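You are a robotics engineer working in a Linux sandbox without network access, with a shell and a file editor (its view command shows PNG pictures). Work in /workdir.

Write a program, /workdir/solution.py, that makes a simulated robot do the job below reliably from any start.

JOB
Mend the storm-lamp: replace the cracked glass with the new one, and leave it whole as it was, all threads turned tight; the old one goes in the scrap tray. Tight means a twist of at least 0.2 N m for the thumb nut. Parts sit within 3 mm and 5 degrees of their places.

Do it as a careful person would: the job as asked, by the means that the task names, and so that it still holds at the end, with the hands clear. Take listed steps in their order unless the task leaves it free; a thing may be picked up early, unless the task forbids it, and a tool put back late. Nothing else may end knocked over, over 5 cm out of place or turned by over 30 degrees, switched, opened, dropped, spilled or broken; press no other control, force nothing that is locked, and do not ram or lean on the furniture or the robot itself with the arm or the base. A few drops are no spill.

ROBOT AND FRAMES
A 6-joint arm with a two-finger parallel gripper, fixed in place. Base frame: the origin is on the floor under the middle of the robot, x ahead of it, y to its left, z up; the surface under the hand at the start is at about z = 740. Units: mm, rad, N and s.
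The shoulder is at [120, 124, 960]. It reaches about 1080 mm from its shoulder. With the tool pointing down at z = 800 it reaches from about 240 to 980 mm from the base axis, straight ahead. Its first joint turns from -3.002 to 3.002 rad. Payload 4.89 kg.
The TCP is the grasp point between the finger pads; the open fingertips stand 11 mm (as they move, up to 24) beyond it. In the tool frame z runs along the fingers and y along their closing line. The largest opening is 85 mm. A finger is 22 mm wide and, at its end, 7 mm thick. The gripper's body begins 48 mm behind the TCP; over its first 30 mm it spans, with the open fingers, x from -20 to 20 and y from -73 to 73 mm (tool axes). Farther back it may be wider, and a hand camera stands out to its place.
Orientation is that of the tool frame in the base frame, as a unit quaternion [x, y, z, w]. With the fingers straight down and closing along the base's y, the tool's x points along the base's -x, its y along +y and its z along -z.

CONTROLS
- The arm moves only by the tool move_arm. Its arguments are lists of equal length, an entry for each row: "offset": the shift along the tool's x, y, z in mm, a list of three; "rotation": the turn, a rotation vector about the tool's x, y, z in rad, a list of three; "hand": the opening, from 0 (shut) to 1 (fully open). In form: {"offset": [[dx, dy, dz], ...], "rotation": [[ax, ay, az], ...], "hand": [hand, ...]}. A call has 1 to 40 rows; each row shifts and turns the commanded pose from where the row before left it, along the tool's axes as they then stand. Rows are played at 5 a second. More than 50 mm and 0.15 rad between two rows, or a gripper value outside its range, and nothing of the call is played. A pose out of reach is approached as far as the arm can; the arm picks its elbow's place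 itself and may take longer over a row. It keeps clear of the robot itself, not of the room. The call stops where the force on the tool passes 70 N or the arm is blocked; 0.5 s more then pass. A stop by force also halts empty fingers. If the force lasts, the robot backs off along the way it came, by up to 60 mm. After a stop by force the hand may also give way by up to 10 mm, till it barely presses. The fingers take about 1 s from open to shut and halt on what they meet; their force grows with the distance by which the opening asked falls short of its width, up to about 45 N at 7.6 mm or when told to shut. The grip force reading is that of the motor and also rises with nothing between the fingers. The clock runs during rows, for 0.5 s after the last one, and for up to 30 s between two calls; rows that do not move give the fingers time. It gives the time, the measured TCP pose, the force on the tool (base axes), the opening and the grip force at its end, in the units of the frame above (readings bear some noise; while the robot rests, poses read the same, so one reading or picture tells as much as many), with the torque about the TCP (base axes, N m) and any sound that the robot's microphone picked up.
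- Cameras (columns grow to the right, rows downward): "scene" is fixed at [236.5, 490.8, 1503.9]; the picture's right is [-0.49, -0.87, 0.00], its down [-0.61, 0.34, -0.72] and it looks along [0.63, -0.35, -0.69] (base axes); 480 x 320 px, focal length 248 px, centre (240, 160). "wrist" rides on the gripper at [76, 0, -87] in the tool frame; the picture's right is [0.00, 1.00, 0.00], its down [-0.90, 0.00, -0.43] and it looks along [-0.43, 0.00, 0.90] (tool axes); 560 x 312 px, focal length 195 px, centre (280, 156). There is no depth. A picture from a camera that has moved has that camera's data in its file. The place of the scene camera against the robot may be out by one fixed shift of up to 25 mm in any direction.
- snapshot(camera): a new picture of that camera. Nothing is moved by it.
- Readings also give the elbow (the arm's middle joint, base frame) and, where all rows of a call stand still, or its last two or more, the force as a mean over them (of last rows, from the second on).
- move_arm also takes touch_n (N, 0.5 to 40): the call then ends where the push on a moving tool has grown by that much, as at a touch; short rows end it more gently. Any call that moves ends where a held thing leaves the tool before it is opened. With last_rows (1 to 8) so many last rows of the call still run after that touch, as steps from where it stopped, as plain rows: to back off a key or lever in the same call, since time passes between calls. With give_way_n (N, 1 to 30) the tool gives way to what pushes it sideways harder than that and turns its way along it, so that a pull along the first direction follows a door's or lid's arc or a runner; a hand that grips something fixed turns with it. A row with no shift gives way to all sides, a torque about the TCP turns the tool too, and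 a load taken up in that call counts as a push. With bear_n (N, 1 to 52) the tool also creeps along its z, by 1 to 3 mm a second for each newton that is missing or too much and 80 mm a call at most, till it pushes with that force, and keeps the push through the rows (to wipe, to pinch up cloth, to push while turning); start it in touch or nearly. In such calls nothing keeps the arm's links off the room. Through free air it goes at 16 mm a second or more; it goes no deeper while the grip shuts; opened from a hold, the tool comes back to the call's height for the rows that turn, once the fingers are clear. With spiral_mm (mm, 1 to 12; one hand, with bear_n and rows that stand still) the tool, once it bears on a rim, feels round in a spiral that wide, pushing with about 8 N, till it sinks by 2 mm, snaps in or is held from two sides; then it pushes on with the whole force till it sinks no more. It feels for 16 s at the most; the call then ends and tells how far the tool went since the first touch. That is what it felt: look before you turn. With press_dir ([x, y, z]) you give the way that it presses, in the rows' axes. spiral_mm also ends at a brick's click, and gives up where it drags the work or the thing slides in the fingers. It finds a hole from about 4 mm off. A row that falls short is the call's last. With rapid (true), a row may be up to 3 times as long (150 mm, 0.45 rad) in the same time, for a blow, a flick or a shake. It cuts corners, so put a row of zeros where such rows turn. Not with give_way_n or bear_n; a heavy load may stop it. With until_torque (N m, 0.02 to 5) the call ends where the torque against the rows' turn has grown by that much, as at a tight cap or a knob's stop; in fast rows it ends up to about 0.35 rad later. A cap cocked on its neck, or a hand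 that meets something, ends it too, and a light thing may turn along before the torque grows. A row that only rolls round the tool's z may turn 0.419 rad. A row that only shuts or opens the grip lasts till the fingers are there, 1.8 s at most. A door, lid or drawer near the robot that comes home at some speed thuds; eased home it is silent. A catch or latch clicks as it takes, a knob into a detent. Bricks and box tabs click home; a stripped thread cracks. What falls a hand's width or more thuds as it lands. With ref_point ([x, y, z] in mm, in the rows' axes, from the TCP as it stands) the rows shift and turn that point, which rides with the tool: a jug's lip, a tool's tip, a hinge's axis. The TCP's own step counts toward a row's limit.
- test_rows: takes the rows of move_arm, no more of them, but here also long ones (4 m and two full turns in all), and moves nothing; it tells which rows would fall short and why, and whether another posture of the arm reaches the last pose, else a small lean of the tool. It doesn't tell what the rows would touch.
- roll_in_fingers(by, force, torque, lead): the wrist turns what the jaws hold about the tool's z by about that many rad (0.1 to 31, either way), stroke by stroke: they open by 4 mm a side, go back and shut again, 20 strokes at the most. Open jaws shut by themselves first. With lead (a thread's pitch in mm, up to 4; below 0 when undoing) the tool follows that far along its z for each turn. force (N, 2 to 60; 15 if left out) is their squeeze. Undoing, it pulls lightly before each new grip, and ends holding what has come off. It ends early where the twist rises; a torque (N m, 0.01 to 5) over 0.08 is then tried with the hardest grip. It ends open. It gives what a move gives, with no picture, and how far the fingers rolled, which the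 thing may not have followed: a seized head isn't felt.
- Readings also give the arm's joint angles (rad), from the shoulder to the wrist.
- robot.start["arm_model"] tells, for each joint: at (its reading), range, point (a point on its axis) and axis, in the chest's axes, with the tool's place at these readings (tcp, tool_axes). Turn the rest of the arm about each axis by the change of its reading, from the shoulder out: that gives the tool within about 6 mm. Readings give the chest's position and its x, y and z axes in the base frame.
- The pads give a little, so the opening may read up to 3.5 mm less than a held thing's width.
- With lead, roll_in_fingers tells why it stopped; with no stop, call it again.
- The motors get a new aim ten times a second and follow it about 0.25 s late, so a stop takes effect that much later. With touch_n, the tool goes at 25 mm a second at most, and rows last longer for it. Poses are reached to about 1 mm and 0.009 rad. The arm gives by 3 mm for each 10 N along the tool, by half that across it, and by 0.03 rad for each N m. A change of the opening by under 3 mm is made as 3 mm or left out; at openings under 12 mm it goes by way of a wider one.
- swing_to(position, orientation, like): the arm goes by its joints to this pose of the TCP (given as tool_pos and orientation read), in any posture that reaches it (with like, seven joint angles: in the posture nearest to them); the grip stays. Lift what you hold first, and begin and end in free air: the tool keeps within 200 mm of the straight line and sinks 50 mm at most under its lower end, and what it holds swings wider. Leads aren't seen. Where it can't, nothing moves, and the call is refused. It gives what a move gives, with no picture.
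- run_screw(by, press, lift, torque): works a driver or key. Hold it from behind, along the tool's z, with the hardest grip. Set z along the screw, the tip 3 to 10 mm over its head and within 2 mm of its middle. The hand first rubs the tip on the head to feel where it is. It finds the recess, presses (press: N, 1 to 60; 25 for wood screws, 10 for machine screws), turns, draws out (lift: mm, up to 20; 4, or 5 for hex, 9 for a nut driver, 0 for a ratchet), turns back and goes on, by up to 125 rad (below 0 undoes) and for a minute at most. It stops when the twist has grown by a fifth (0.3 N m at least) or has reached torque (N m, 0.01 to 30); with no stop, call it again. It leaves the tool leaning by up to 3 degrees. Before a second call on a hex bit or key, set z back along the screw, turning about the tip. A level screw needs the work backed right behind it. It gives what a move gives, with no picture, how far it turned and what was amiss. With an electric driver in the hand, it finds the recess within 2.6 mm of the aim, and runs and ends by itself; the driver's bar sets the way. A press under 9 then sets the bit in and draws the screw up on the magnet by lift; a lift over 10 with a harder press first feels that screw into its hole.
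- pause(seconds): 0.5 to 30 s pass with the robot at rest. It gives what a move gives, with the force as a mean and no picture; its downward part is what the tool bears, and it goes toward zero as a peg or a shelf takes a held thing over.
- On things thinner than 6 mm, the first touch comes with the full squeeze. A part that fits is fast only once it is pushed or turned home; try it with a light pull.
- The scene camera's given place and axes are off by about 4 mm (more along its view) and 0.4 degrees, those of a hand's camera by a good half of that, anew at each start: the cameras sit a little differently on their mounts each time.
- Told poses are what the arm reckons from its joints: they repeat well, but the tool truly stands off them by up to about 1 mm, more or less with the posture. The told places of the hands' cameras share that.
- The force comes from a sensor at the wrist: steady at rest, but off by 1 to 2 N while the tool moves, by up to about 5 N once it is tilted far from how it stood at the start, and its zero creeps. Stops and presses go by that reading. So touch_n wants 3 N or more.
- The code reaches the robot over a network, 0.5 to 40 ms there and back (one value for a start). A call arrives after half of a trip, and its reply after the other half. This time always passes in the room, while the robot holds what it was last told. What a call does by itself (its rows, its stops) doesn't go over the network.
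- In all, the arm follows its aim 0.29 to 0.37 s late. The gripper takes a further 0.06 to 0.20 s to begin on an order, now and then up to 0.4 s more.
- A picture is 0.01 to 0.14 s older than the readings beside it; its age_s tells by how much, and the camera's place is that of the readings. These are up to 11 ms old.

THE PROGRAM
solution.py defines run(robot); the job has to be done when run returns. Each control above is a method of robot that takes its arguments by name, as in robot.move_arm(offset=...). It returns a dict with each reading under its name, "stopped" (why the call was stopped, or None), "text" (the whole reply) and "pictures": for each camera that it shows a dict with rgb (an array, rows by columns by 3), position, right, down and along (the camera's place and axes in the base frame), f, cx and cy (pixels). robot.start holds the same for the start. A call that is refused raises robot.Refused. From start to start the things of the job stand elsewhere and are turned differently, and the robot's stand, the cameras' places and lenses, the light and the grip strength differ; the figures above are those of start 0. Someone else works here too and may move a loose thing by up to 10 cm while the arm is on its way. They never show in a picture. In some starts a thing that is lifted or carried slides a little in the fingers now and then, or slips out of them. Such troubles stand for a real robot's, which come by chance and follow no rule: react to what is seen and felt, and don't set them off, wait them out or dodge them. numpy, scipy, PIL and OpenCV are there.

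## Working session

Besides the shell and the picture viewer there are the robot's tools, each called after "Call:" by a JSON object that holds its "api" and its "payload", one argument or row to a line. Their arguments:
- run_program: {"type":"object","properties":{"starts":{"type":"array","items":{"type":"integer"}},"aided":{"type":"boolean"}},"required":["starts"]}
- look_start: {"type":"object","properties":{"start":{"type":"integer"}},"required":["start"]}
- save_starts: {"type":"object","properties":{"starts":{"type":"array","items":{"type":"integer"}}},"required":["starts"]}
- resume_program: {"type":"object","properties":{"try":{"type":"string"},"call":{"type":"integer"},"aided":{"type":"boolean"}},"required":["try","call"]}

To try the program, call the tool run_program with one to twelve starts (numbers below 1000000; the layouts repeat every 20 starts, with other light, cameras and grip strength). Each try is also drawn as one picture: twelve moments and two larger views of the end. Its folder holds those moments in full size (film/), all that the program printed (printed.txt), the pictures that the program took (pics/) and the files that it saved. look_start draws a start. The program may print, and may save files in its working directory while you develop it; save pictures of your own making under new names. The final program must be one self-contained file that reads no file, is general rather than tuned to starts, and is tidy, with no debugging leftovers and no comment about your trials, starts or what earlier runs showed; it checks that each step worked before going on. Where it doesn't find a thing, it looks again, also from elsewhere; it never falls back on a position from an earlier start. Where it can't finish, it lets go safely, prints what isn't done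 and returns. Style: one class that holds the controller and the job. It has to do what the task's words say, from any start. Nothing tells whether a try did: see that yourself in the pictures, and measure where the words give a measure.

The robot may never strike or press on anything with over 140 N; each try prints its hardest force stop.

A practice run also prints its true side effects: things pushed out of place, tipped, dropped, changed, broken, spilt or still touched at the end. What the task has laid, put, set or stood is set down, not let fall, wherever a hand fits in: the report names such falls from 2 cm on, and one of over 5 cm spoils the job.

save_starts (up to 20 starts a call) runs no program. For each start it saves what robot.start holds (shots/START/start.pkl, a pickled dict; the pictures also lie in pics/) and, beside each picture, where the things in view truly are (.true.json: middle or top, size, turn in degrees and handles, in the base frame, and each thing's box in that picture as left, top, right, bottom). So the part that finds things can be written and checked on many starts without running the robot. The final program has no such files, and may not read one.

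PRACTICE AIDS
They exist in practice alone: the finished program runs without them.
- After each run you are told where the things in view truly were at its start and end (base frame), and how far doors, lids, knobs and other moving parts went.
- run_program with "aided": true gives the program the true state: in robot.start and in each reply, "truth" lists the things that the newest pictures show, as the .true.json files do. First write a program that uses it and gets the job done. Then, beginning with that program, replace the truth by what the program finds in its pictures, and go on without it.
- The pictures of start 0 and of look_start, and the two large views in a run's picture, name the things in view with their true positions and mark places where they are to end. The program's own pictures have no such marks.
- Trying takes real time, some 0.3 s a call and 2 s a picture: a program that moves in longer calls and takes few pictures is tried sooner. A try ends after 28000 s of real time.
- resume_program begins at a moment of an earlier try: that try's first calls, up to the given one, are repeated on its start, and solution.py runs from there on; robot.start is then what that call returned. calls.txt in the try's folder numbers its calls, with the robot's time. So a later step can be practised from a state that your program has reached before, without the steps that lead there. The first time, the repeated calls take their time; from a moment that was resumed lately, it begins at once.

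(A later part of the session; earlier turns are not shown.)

```bash
cd /workdir && cat src/c_job.py
```

```text
# ------------------------------------------------------------------ the job

LEAD = 1.0 / (2 * np.pi)
TIGHT = 0.33
STILL = np.zeros(3)
TURNS = np.arange(16) * np.pi / 8
STEEPEST = (-0.6, 1.1)
PECKS = [STILL] + [spin(z=step * np.pi / 3 + radius) @ (radius, 0, 0) for radius in (0.9, 1.7) for step in range(6)]


class LampMender:
    """The arm's controller and the job. A step that goes wrong raises RuntimeError and is tried again."""

    def __init__(self, robot):
        self.robot = robot
        self.take(robot.start)
        self.opening = FULLY_OPEN
        self.held = self.grasp = self.grey = self.room = None
        self.camera_fix, self.wide_views = np.eye(4), []

        # A part is pinched at a height over its foot, a depth beyond the TCP; gape is the opening around it.
        # entry is how far over its seat it stops when it misses, fair a good enough fit of its outline.
        glass = dict(colour="tint", area=4500, fair=0.42, width=56, gape=FULLY_OPEN, pinch=82, depth=0, entry=8)
        hood = dict(colour="red", area=5200, fair=0.65, width=44, gape=64, pinch=44, depth=-3, entry=16)
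        nut = dict(colour="brass", area=520, fair=0.65, width=26.5, gape=38, pinch=12.5, depth=15.5, entry=6)
        self.base, self.tray = make_thing("base", BASE), make_thing("scrap tray", TRAY)
        self.old_glass, self.new_glass = (make_thing(name, GLASS, **glass) for name in ("cracked glass", "new glass"))
        self.hood = make_thing("hood", HOOD, **hood)
        self.nuts = [make_thing(name, NUT, **nut) for name in ("first nut", "second nut")]
        self.parts = [self.old_glass, self.new_glass, self.hood, *self.nuts]
        homes = [GLASS_SEAT * UP, GLASS_SEAT * UP, HOOD_SEAT * UP] + [(x, 0, THREAD_START) for x in ROD_PLACES]
        for part, home in zip(self.parts, homes):
            part.home, part.has_arms, part.lost = pose_of(home), part is self.hood, False
        self.old_glass.seat, self.hood.seat = self.old_glass.home, self.hood.home
        for nut in self.nuts:
            nut.seat = pose_of((nut.home[0, 3], 0, NUT_SEAT))

    def mend(self):
        steps = [("find the lamp", self.find_lamp), ("find the tray and the new glass", self.find_rest)]
        steps += [(f"take off the {part.name}", partial(self.take_off, part)) for part in (*self.nuts, self.hood)]
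        steps += [("put the cracked glass in the scrap tray", self.scrap)]
        steps += [(f"fit the {part.name}", partial(self.install, part)) for part in (self.new_glass, self.hood)]
        steps += [(f"screw the {nut.name} tight", partial(self.screw_on, nut)) for nut in self.nuts]
        steps += [("check the lamp", self.inspect)]
        for index, (words, step) in enumerate(steps):
            if not self.succeeds(words, step):
                print("Not done: " + "; ".join(words for words, _ in steps[index:]) + ".")
                return
        print("The lamp is mended and the cracked glass is in the scrap tray.")

    def succeeds(self, words, step):
        for _ in range(6):
            try:
                step()
                return True
            except (RuntimeError, self.robot.Refused) as setback:
                print(f"Setback ({words}): {setback}.")
                self.recover()
        return False

    def recover(self):
        """Put down what is still in the hand, or back out with open fingers."""
        for _ in range(4):
            try:
                self.rows([STILL] * 5, [STILL] * 5)
                if self.held is not None and self.held.seat is None:
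                    self.lift(self.top_below(self.held) + 25)
                    self.park()
                else:
                    self.let_go()
                return
            except (RuntimeError, self.robot.Refused) as setback:
                print(f"Setback (free the hand): {setback}.")

    # -------------------------------------------------------------- steps

    def find_lamp(self):
        """Find the lamp, measure it from close by and, with it, the camera's seat on the hand."""
        scene = self.robot.snapshot(camera="scene")["pictures"]["scene"]
        hint = spot_lamp([read_picture(scene, table_colour(scene["rgb"]))], TABLE)
        places = [] if hint is None else [hint[:3, 3]]
        for place in places + [np.array([600.0, y, TABLE]) for y in (0, 300, -300)]:
            self.wide_views = [self.overlook(place + (0, aside, 0), 470) for aside in (-150, 150, 0)]
            lamp = spot_lamp(self.wide_views, TABLE)
            if lamp is not None:
                self.place_lamp(lamp @ pose_of(turn=spin(z=lamp_heading(self.wide_views, lamp))))
                if self.fit_lamp(self.wide_views, camera_slack=(2, 2, 3, 0.005, 0.005, 0.005)) > 0.5:
                    break
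        else:
            raise RuntimeError("no lamp in sight")
        self.camera_fix = inverse(self.wide_views[0].told) @ self.wide_views[0].camera
        self.room = room_map(self.wide_views, TABLE, self.known())
        views = [self.look_from(tool_pose(carried(self.base.pose, (place, 0, height)), roll))
                 for place, height, roll in ((60, 240, 0.8), (60, 210, -2.34), (-60, 240, -0.8), (-60, 210, 2.34))]
        if self.fit_lamp(views, camera_slack=(3, 3, 5, 0.006, 0.006, 0.006)) < 0.65:
            raise RuntimeError("the lamp is not where it seemed to be")
        self.camera_fix = inverse(views[0].told) @ views[0].camera
        for view in self.wide_views:
            view.camera = view.told @ self.camera_fix

    def find_rest(self):
        self.find_tray()
        self.search(self.new_glass, self.base.pose[:3, 3])
        self.room = room_map(self.wide_views, TABLE, self.known())

    def take_off(self, part):
        if part.lost:
            self.find_again(part)
        if part.seat is None:
            return self.make_ready(part)
        self.sight_lamp(part.home[0, 3])
        self.reach_for(part)
        if part is self.hood:
            self.grip(part)
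        else:
            self.unscrew(part)
        self.lift(TABLE + ROD_TOP + 22)
        self.park()

    def scrap(self):
        glass = self.old_glass
        if glass.lost:
            self.find_again(glass)
        self.find_tray()
        if self.in_tray(glass):
            return
        if glass.seat is None:
            self.make_ready(glass)
        else:
            self.sight_lamp(0)
        over_tray = self.tray.pose @ pose_of((glass.pinch + 70) * UP)
        slant = next((slant for slant in (0, 0.25) if sum(
            reachable(over_tray @ pose_of(turn=pointing_down(turn, slant))) for turn in TURNS) > 3), 0.45)
        self.fetch(glass, slant)
        self.set_down(shifted(self.tray.pose, 4 * UP), 55)
        self.find_tray()
        if not self.in_tray(glass):
            glass.lost = True
            raise RuntimeError("the cracked glass is not in the tray")

    def install(self, part):
        if part.lost:
            self.find_again(part)
        if part.seat is None:
            self.bring(part)
            self.let_go()
            self.confirm(part)

    def screw_on(self, nut):
        if nut.lost:
            self.find_again(nut)
        if nut.seat is None:
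            self.bring(nut)
            self.open_to(nut.gape)
        else:
            self.confirm(nut)
            self.reach_for(nut)
        self.tighten(nut)
        self.let_go()
        nut.seat = pose_of((nut.home[0, 3], 0, NUT_SEAT))
        self.confirm(nut)

    def inspect(self):
        views = self.sight_lamp(0)
        for part in (self.hood, *self.nuts):
            if not self.sits(part, part.seat, views):
                raise RuntimeError(f"the {part.name} is not in its place")
        self.overlook(self.base.pose[:3, 3] - (120, 0, 0), 450)

    # -------------------------------------------------------------- threads

    def unscrew(self, nut):
        """Turn the nut between the open fingers off its thread; ends holding it."""
        for _ in range(12):
            self.new_grip(nut, ROLL_LIMIT)
            self.turn_nut(nut, -2 * ROLL_LIMIT, 0.4)
            if nut.seat[2, 3] >= THREAD_START and self.comes_free():
                return
            self.open_to(nut.gape)
        raise RuntimeError("the nut does not come off")

    def comes_free(self):
        """Pull lightly on the held nut, and go back if the thread still holds it."""
        self.rows([STILL] * 3, [STILL] * 3)
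        slack = self.reading["mean force"][2]
        self.rows([(0, 0, -0.5)] * 5 + [STILL] * 3, [STILL] * 8)
        if self.reading["mean force"][2] > min(slack, 0) - 2.5:
            return True
        self.rows([(0, 0, 2.5)], [STILL])
        return False

    def tighten(self, nut):
        """Run the nut between the open fingers down its thread and twist it tight."""
        zeros = []
        for _ in range(12):
            zeros.append(self.new_grip(nut, -ROLL_LIMIT))
            while (left := ROLL_LIMIT - roll_of(self.tool)) > 0.1:
                free_run = (nut.seat[2, 3] - NUT_SEAT - 0.4) / LEAD
                angle, pace = (min(left, free_run), 0.4) if free_run > 0.4 else (left, 0.12)
                if self.turn_nut(nut, angle, pace, until_torque=0.14) and self.twist_home(nut, np.mean(zeros)):
                    return
            self.open_to(nut.gape)
        nut.seat, nut.lost = None, True
        raise RuntimeError("the nut does not get tight")

    def twist_home(self, nut, zero):
        """Turn on in small steps while the twist rises; tells whether it got to tight."""
        twists = []
        while roll_of(self.tool) < ROLL_LIMIT + 0.1:
            self.turn_nut(nut, 0.05, 0.05)
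            twists.append(self.reading["wrist_torque"][2] - zero)
            if len(twists) >= 2 and np.mean(twists[-2:]) >= TIGHT:
                return True
            if len(twists) >= 4 and np.mean(twists[-3:]) < 0.06:
                break
        return False

    def new_grip(self, nut, roll):
        """Take the nut anew at one end of the wrist's range; returns what the torque reads with nothing held."""
        self.roll(roll - roll_of(self.tool), 0.4)
        self.settle(tool_pose(grip_on(nut, 0, 0)[:3, 3], roll), 0.7)
        zero = self.reading["wrist_torque"][2]
        self.grip(nut)
        return zero

    def turn_nut(self, nut, angle, pace, **options):
        """Turn the held nut and follow its thread; tells whether the turn was stopped."""
        before = roll_of(self.tool)
        stopped = self.roll(angle, pace, LEAD, **options)
        height = np.clip(nut.seat[2, 3] - LEAD * (roll_of(self.tool) - before), NUT_SEAT, THREAD_START)
        nut.seat = pose_of((nut.home[0, 3], 0, height))
        self.place_lamp(self.base.pose)
        return stopped

    # -------------------------------------------------------------- handling

    def make_ready(self, part):
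        """See to it that a loose part stands on the table where the fingers can take it from above."""
        for _ in range(5):
            if part.seat is not None or (lean(part.pose) < 0.05 and abs(part.pose[2, 3] - TABLE) < 2
                                         and reachable(shifted(tool_pose(part.pose[:3, 3], 0), 190 * UP))):
                return
            self.fetch(part, None)
            self.park()
        raise RuntimeError(f"the {part.name} will not stand")

    def fetch(self, part, slant=0.0):
        self.reach_for(part, slant)
        self.grip(part)
        self.lift(max(lowest(part), TABLE + BURNER_TOP if part.seat is not None else TABLE) + 25)

    def choose_grip(self, part, slant):
        """The best tool pose around a part: at a slant to its axis or, with none given, so that it can be righted."""
        if slant is not None:
            turns = (0, np.pi) if part.has_arms else TURNS
            return self.roomiest([grip_on(part, turn, slant) for turn in turns], part.gape, part)
        downhill = np.arctan2(part.pose[2, 1], part.pose[2, 0]) if 0.1 < lean(part.pose) < 3.0 else 0.0
        ranked = []
        for turn, slant in product(downhill + TURNS, np.arange(-2.6, 2.65, 0.1)):
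            tool = grip_on(part, turn, slant)
            if abs(tool[2, 1]) < 0.3 and STEEPEST[0] < np.arctan2(tool[2, 0], -tool[2, 2]) < STEEPEST[1]:
                left = abs(slant - np.clip(slant, *STEEPEST))
                ranked.append((20 * left + slant ** 2 * (left == 0) + tool[2, 0] ** 2 + 5 * abs(tool[2, 1]), tool))
        for needed, (_, tool) in product((10, 3), sorted(ranked, key=lambda entry: entry[0])):
            poses = tool, self.approach(part, tool)
            if (all(reachable(pose) and self.clearance(pose, part.gape, part) > needed for pose in poses)
                    and distance_to(part, carried(tool, hand_skin(round(part.gape)))).min() > 2):
                return tool
        raise RuntimeError(f"the fingers cannot get at the {part.name}")

    @staticmethod
    def approach(part, tool):
        """A tool pose drawn back along the fingers until their tips are clear of a part."""
        nearest = carried(inverse(tool) @ part.pose, part.skin)[:, 2].min()
        return tool @ pose_of(min(nearest - 40, -5) * UP)

    def reach_for(self, part, slant=0.0):
        """Bring the open fingers around a part, looking on the way until it is seen to stand still."""
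        for _ in range(8):
            goal, before = self.choose_grip(part, slant), part.pose
            self.open_to(part.gape)
            self.travel(self.approach(part, goal))
            if not self.locate(part):
                self.search(part, middle_of(part))
                if slant is not None:
                    self.make_ready(part)
            elif apart(before, part.pose) < 3:
                goal = part.pose @ inverse(before) @ goal if part.has_arms else shifted(goal, (part.pose - before)[:3, 3])
                self.settle(self.approach(part, goal), 0.7)
                if self.feel(goal, 5, 6) and apart(self.tool, goal) > 4:
                    self.back_out(part)
                    raise RuntimeError(f"the fingers met something on the way to the {part.name}")
                self.settle(goal, 0.7)
                before = part.pose
                if self.locate(part) and apart(before, part.pose) < 2.5:
                    part.pose = before
                    return
                self.back_out(part)
        raise RuntimeError(f"the {part.name} does not stay in one place")

    def grip(self, part):
        self.opening = 0.0
        self.rows([STILL], [STILL])
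        if abs(self.reading["opening"] - part.width) > 3:
            self.open_to(part.gape)
            raise RuntimeError(f"the fingers missed the {part.name}")
        self.held, self.grasp = part, inverse(self.tool) @ part.pose

    def lift(self, height):
        """Raise the held part straight up until its lowest point is at a height."""
        part = self.held
        part.seat, self.grasp = None, inverse(self.tool) @ part.pose
        for limit, stride in ((12, 3), (np.inf, 12)):
            if height > lowest(part) + 1:
< truncated lines 316-408 >
...e - part.pose)[:2, 3]) < thing.radius + part.radius]
        return max([TABLE] + [highest(thing) for thing in near])

    # -------------------------------------------------------------- looking

    def look(self):
        picture = self.robot.snapshot(camera="wrist")["pictures"]["wrist"]
        if self.grey is None:
            self.grey = table_colour(picture["rgb"])
        view = read_picture(picture, self.grey)
        view.camera = view.told @ self.camera_fix
        fingers = [(finger, self.tool) for finger in finger_pieces(self.reading["opening"])]
        view.hand = grown(painted(view, fingers) >= 0, 2)
        return view

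    def look_from(self, tool):
        self.travel(within_reach(tool))
        return self.look()

    def overlook(self, place, height):
        """A view straight down on a place from a height over the table."""
        self.open_to(FULLY_OPEN)
        axes = pointing_down(0, 0.25)
        return self.look_from(pose_of((place[0] - 30, place[1], TABLE + height) - axes @ CAMERA_PLACE, axes))

    def known(self, *but):
        return [thing for thing in (self.base, self.tray, *self.parts)
                if thing.pose is not None and not any(thing is other for other in but)]

    def place_lamp(self, pose):
        self.base.pose = pose
        for part in self.parts:
            if part.seat is not None:
                part.pose = pose @ part.seat

    def fit_lamp(self, views, slack=STANDING, **options):
        nuts = [nut for nut in self.nuts if nut.seat is not None]
        pieces = BASE + [SimpleNamespace(**vars(part) | {"points": carried(nut.seat, part.points)})
                         for nut in nuts for part in NUT]
        lamp = SimpleNamespace(pieces=pieces, pose=self.base.pose, height=ROD_TOP)
        for reaches in ((10, 6, 4), (3, 2, 2)):
            quality = fit(lamp, views, self.known(self.base, *nuts), slack, reaches, **options)
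            self.place_lamp(lamp.pose)
        return quality

    def sight_lamp(self, place):
        """Measure the lamp from opposite sides of a place on the line through its rods."""
        self.open_to(FULLY_OPEN)
        for _ in range(4):
            before = self.base.pose
            rolls = (0.8, -2.34) if roll_of(self.tool) > -0.8 else (-2.34, 0.8)
            height = 245 if any(part.lost for part in self.parts) else 215
            views = [self.look_from(tool_pose(carried(before, (place, 0, height)), roll)) for roll in rolls]
            if self.fit_lamp(views) < 0.5:
                lamp = spot_lamp([self.overlook(before[:3, 3], 450)], TABLE)
                self.place_lamp(before if lamp is None else pose_of(lamp[:3, 3], before[:3, :3]))
            elif apart(before, self.base.pose) < 6:
                return views
        raise RuntimeError("the lamp is not clearly in sight")

    def check_lamp(self, view):
        before = self.base.pose
        there = self.fit_lamp([view], (15, 15, 0, 0, 0, 0)) > 0.45 and apart(before, self.base.pose) < 2.5
        self.place_lamp(before)
        if not there:
            raise RuntimeError("the lamp is no longer where it was")

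    def find_tray(self):
        for aside in (0, 250, -250):
            if self.tray.pose is None:
                self.tray.pose = spot_tray(self.wide_views, TABLE, self.known())
            place = self.base.pose[:3, 3] + (0, aside, 0) if self.tray.pose is None else self.tray.pose[:3, 3]
            view = self.overlook(place, 400)
            self.wide_views.append(view)
            self.tray.pose = spot_tray([view], TABLE, self.known(self.tray, self.old_glass))
            if self.tray.pose is not None:
                return
        raise RuntimeError("no scrap tray in sight")

    def in_tray(self, part):
        return bool((abs(carried(inverse(self.tray.pose), middle_of(part))) < (50, 60, 70)).all())

    def locate(self, part):
        """Look at a part that should be in view and refine its pose; tells whether it is there."""
        view, before = self.look(), part.pose
        if part.seat is not None:
            self.check_lamp(view)
        elif fit(part, [view], self.known(part), STANDING) < part.fair:
            part.pose = before
            return False
        return True

    def find_again(self, part):
        """Find a part that was lost: on the lamp, if it was lost near it, else on the table."""
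        near = middle_of(part)
        if np.linalg.norm((near - self.base.pose[:3, 3])[:2]) < 130:
            last, part.pose = part.pose, None
            try:
                views = self.sight_lamp(part.home[0, 3])
            finally:
                part.pose = last
            if self.sits(part, part.home, views):
                part.seat, part.lost = part.home, False
                return self.place_lamp(self.base.pose)
        self.search(part, near)

    def search(self, part, near):
        """Look for a part around a place, then over the whole table."""
        lamp, others, tried = self.base.pose[:3, 3], self.known(part), []
        part.pose, part.lost = pose_of((*near[:2], TABLE)), True
        for place, height in [(near, 380)] + [(lamp + (x, y, 0), 470) for x in (-120, 80) for y in (0, -300, 300)]:
            view = self.overlook(place, height)
            self.wide_views.append(view)
            found = [place for place, _, _ in patches(view, part, others, TABLE + part.height / 2)
                     if map_at(self.room, place)[0] > -40]
            for place in sorted(found, key=lambda place: np.linalg.norm(place - near))[:3]:
                if all(np.linalg.norm(place - other) > 30 for other in tried) and self.examine(part, place):
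                    part.lost = False
                    return
                tried.append(place)
        part.pose = pose_of((*near[:2], TABLE))
        raise RuntimeError(f"the {part.name} is nowhere in sight")

    def examine(self, part, place):
        """Look at a place from two sides for a part; tells whether it is there."""
        others = self.known(part)
        part.pose = pose_of((*place[:2], TABLE))
        height = self.top_below(part) + part.height + 70
        views = [self.look_from(tool_pose(np.array([*place[:2], height]), roll)) for roll in (1.2, -1.2)]
        for pair in product(*[patches(view, part, others, place[2]) for view in views]):
            point, miss = meeting_point(views, [pixel for _, pixel, _ in pair])
            if miss < 15 and -10 < point[2] - TABLE < 220 and np.linalg.norm((point - place)[:2]) < 70:
                if identify(part, views, others, point, [mask for _, _, mask in pair]) > part.fair:
                    if part.colour == "tint" and part.pose[2, 2] < 0:
                        part.pose = part.pose @ pose_of(part.height * UP, spin(x=np.pi))
                    return True
        part.pose = pose_of((*place[:2], TABLE))
        return False

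    def check_grasp(self):
        """See how the held part sits in the fingers; tells whether it has slid."""
        part, view = self.held, self.look()
        others, axes, expected = self.known(part), self.tool[:3, :3], part.pose
        results = []
        for sunk, tilt in product((0, 7, 15), (0, -0.15, 0.15)):
            part.pose = shifted(turned(expected, spin(*tilt * axes[:, 1]), self.tool[:3, 3]), sunk * axes[:, 2])
            results.append((fit(part, [view], others, (10, 0.5, 10, 0.02, 0.2, 0.2), axes=axes), part.pose))
        freely, pose = max(results, key=lambda result: result[0])
        part.pose = expected
        firmly = fit(part, [view], others, (2, 0.1, 0, 0, 0, 0.2 if part.has_arms else 0), (4, 3, 2, 2), axes)
        slid = freely > firmly + 0.15 or apart(expected, part.pose) > 2.5
        if slid:
            part.pose = pose
        self.grasp = inverse(self.tool) @ part.pose
        return slid

    def sits(self, part, seat, views):
        """Whether the views show a part on a seat of the lamp."""
        before = part.pose
        wanted = part.pose = self.base.pose @ seat
        slack = (5, 5, 5, 0, 0, 0) if part.colour == "tint" else (5, 5, 5, 0.05, 0.05, 0.1)
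        quality = fit(part, views, self.known(part), slack)
        there = quality > 0.85 * part.fair and apart(wanted, part.pose) < 2.8 and lean(part.pose) < 0.08
        part.pose = before
        return there

    def confirm(self, part):
        self.place_lamp(self.base.pose)
        if not self.sits(part, part.seat, self.sight_lamp(part.home[0, 3])):
            part.seat, part.lost = None, True
            raise RuntimeError(f"the {part.name} does not sit right")

    # -------------------------------------------------------------- planning

    def clearance(self, tool, opening, ignored=None):
        """How far the hand at a pose keeps from everything else; what it holds counts unless it is ignored."""
        points = hand_skin(round(opening))
        if self.held is not None and self.held is not ignored:
            points = np.vstack([points, carried(self.grasp, self.held.skin)])
        points = carried(tool, points)
        heights, knuckles = points[:, 2] - TABLE, wrist_of(tool[:3, 3], tool[:3, 2])[1]
        return min(heights.min() + 12, knuckles[:, 2].min() - TABLE - 75,
                   (map_at(self.room, points) + heights / 5)[heights < 300].min(initial=99),
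                   *[distance_to(thing, points).min() for thing in self.known(self.held, ignored)])

    def roomiest(self, tools, opening, ignored, roll=None, hover=0):
        """Of some tool poses, one that can be reached, has room, and asks for little turning."""
        tools = [tool for tool in tools if reachable(tool) and reachable(shifted(tool, hover * UP))]
        if not tools:
            raise RuntimeError("the place is out of reach")
        roll = roll_of(self.tool) / 2 if roll is None else roll
        return max(tools, key=lambda tool: min(self.clearance(tool, opening, ignored), 16) - abs(roll_of(tool) - roll))

    def plan_route(self, goal):
        """Corners of a short, low and clear way to a pose: up, across, perhaps round the lamp, and down."""
        start, level = self.tool, max(self.tool[2, 3], goal[2, 3])

        def raised(pose, rise):
            return within_reach(shifted(pose, (level + rise - pose[2, 3]) * UP))

        if self.room is None:
            return [start, raised(start, 0), raised(goal, 0), goal]
        routes = [[start, goal]]
        for rise in (0, 25, 55, 90, 140, 210):
            first, last = raised(start, rise), raised(goal, rise)
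            middle = blended(first, last, 0.5)
            routes.append([start, first, last, goal])
            for angle in TURNS[::2]:
                place = carried(self.base.pose, spin(z=angle) @ (160, 0, middle[2, 3] - TABLE))
                routes.append([start, first, tool_pose(place, roll_of(middle), middle[:3, 2]), last, goal])
        climbing = 0 if self.held is None else 4
        routes.sort(key=lambda route: sum(apart(*leg) for leg in pairwise(route))
                    + climbing * max(pose[2, 3] for pose in route))
        opening = self.reading["opening"]
        wanted = min(20, self.clearance(start, opening) - 2, self.clearance(goal, opening) - 2)
        for needed in (wanted, min(wanted, 10), min(wanted, 3)):
            for route in routes:
                if all(map(reachable, route[1:])) and all(
                        self.clearance(pose, opening) >= needed and (reachable(pose) or apart(pose, start) < 60)
                        for leg in pairwise(route) for pose in poses_between(*leg, 15, 0.25)):
                    return route
        raise RuntimeError("there is no clear way")

    # -------------------------------------------------------------- moving

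    def take(self, reading):
        self.reading = reading
        self.tool = pose_of(reading["tool_pos"], Rotation.from_quat(reading["orientation"]).as_matrix())

    def rows(self, offsets, rotations, **options):
        """Play rows; tells whether a touch or a twist that was asked for ended them."""
        for first in range(0, len(offsets), 40):
            shifts, turns = (np.array(rows[first:first + 40], float).tolist() for rows in (offsets, rotations))
            self.take(self.robot.move_arm(offset=shifts, rotation=turns,
                                          hand=[self.opening / FULLY_OPEN] * len(shifts), **options))
            stopped, part = self.reading["stopped"], self.held
            if part is not None and part.seat is None:
                part.pose = self.tool @ self.grasp
                if self.reading["opening"] < part.width / 2 or "left the tool" in (stopped or ""):
                    self.held, self.opening, part.lost = None, part.gape, True
                    raise RuntimeError(f"the {part.name} has slipped out of the fingers")
            if stopped and options and "asked" in stopped:
                return True
            if stopped:
                raise RuntimeError(stopped)
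        return False

    def play(self, poses, **options):
        steps = [inverse(before) @ after for before, after in pairwise([self.tool] + poses)]
        return self.rows([step[:3, 3] for step in steps], [turn_between(np.eye(4), step) for step in steps], **options)

    def move(self, goal, stride):
        self.play(poses_between(self.tool, goal, stride))

    def feel(self, goal, stride, force):
        """Move towards a pose until something pushes back; tells whether anything did."""
        return self.play(poses_between(self.tool, goal, stride), touch_n=force)

    def sink(self, depth, stride, force):
        return depth > 0 and self.feel(shifted(self.tool, -depth * UP), stride, force)

    def settle(self, goal, tolerance):
        """Close in on a pose. The joints move in small jumps, so the last bit is made up only in part."""
        for _ in range(4):
            off = np.linalg.norm((goal - self.tool)[:3, 3] * (1, 1, 0.5))
            if off < tolerance and np.linalg.norm(turn_between(self.tool, goal)) < 0.006 + 0.006 * tolerance:
                return
            aim = blended(self.tool, goal, 0.6 if off < 1 else 1.0)
            self.play(poses_between(self.tool, aim, 8) + [aim])

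    def travel(self, goal):
        poses = []
        for start, end in pairwise(self.plan_route(goal)):
            if apart(start, end) > 1 or np.linalg.norm(turn_between(start, end)) > 0.01:
                poses += poses_between(start, end, 45 if self.held is None else 25) + [end]
        self.play(poses)
        self.settle(goal, 2)

    def roll(self, angle, pace, lead=0.0, **options):
        count = max(int(np.ceil(abs(angle) / pace)), 1)
        return self.rows([lead * angle / count * UP] * count, [angle / count * UP] * count, **options)

    def open_to(self, opening):
        if self.held is not None or opening != self.opening or abs(self.reading["opening"] - opening) > 3:
            self.held, self.opening = None, opening
            self.rows([STILL], [STILL])


def run(robot):
    LampMender(robot).mend()
```

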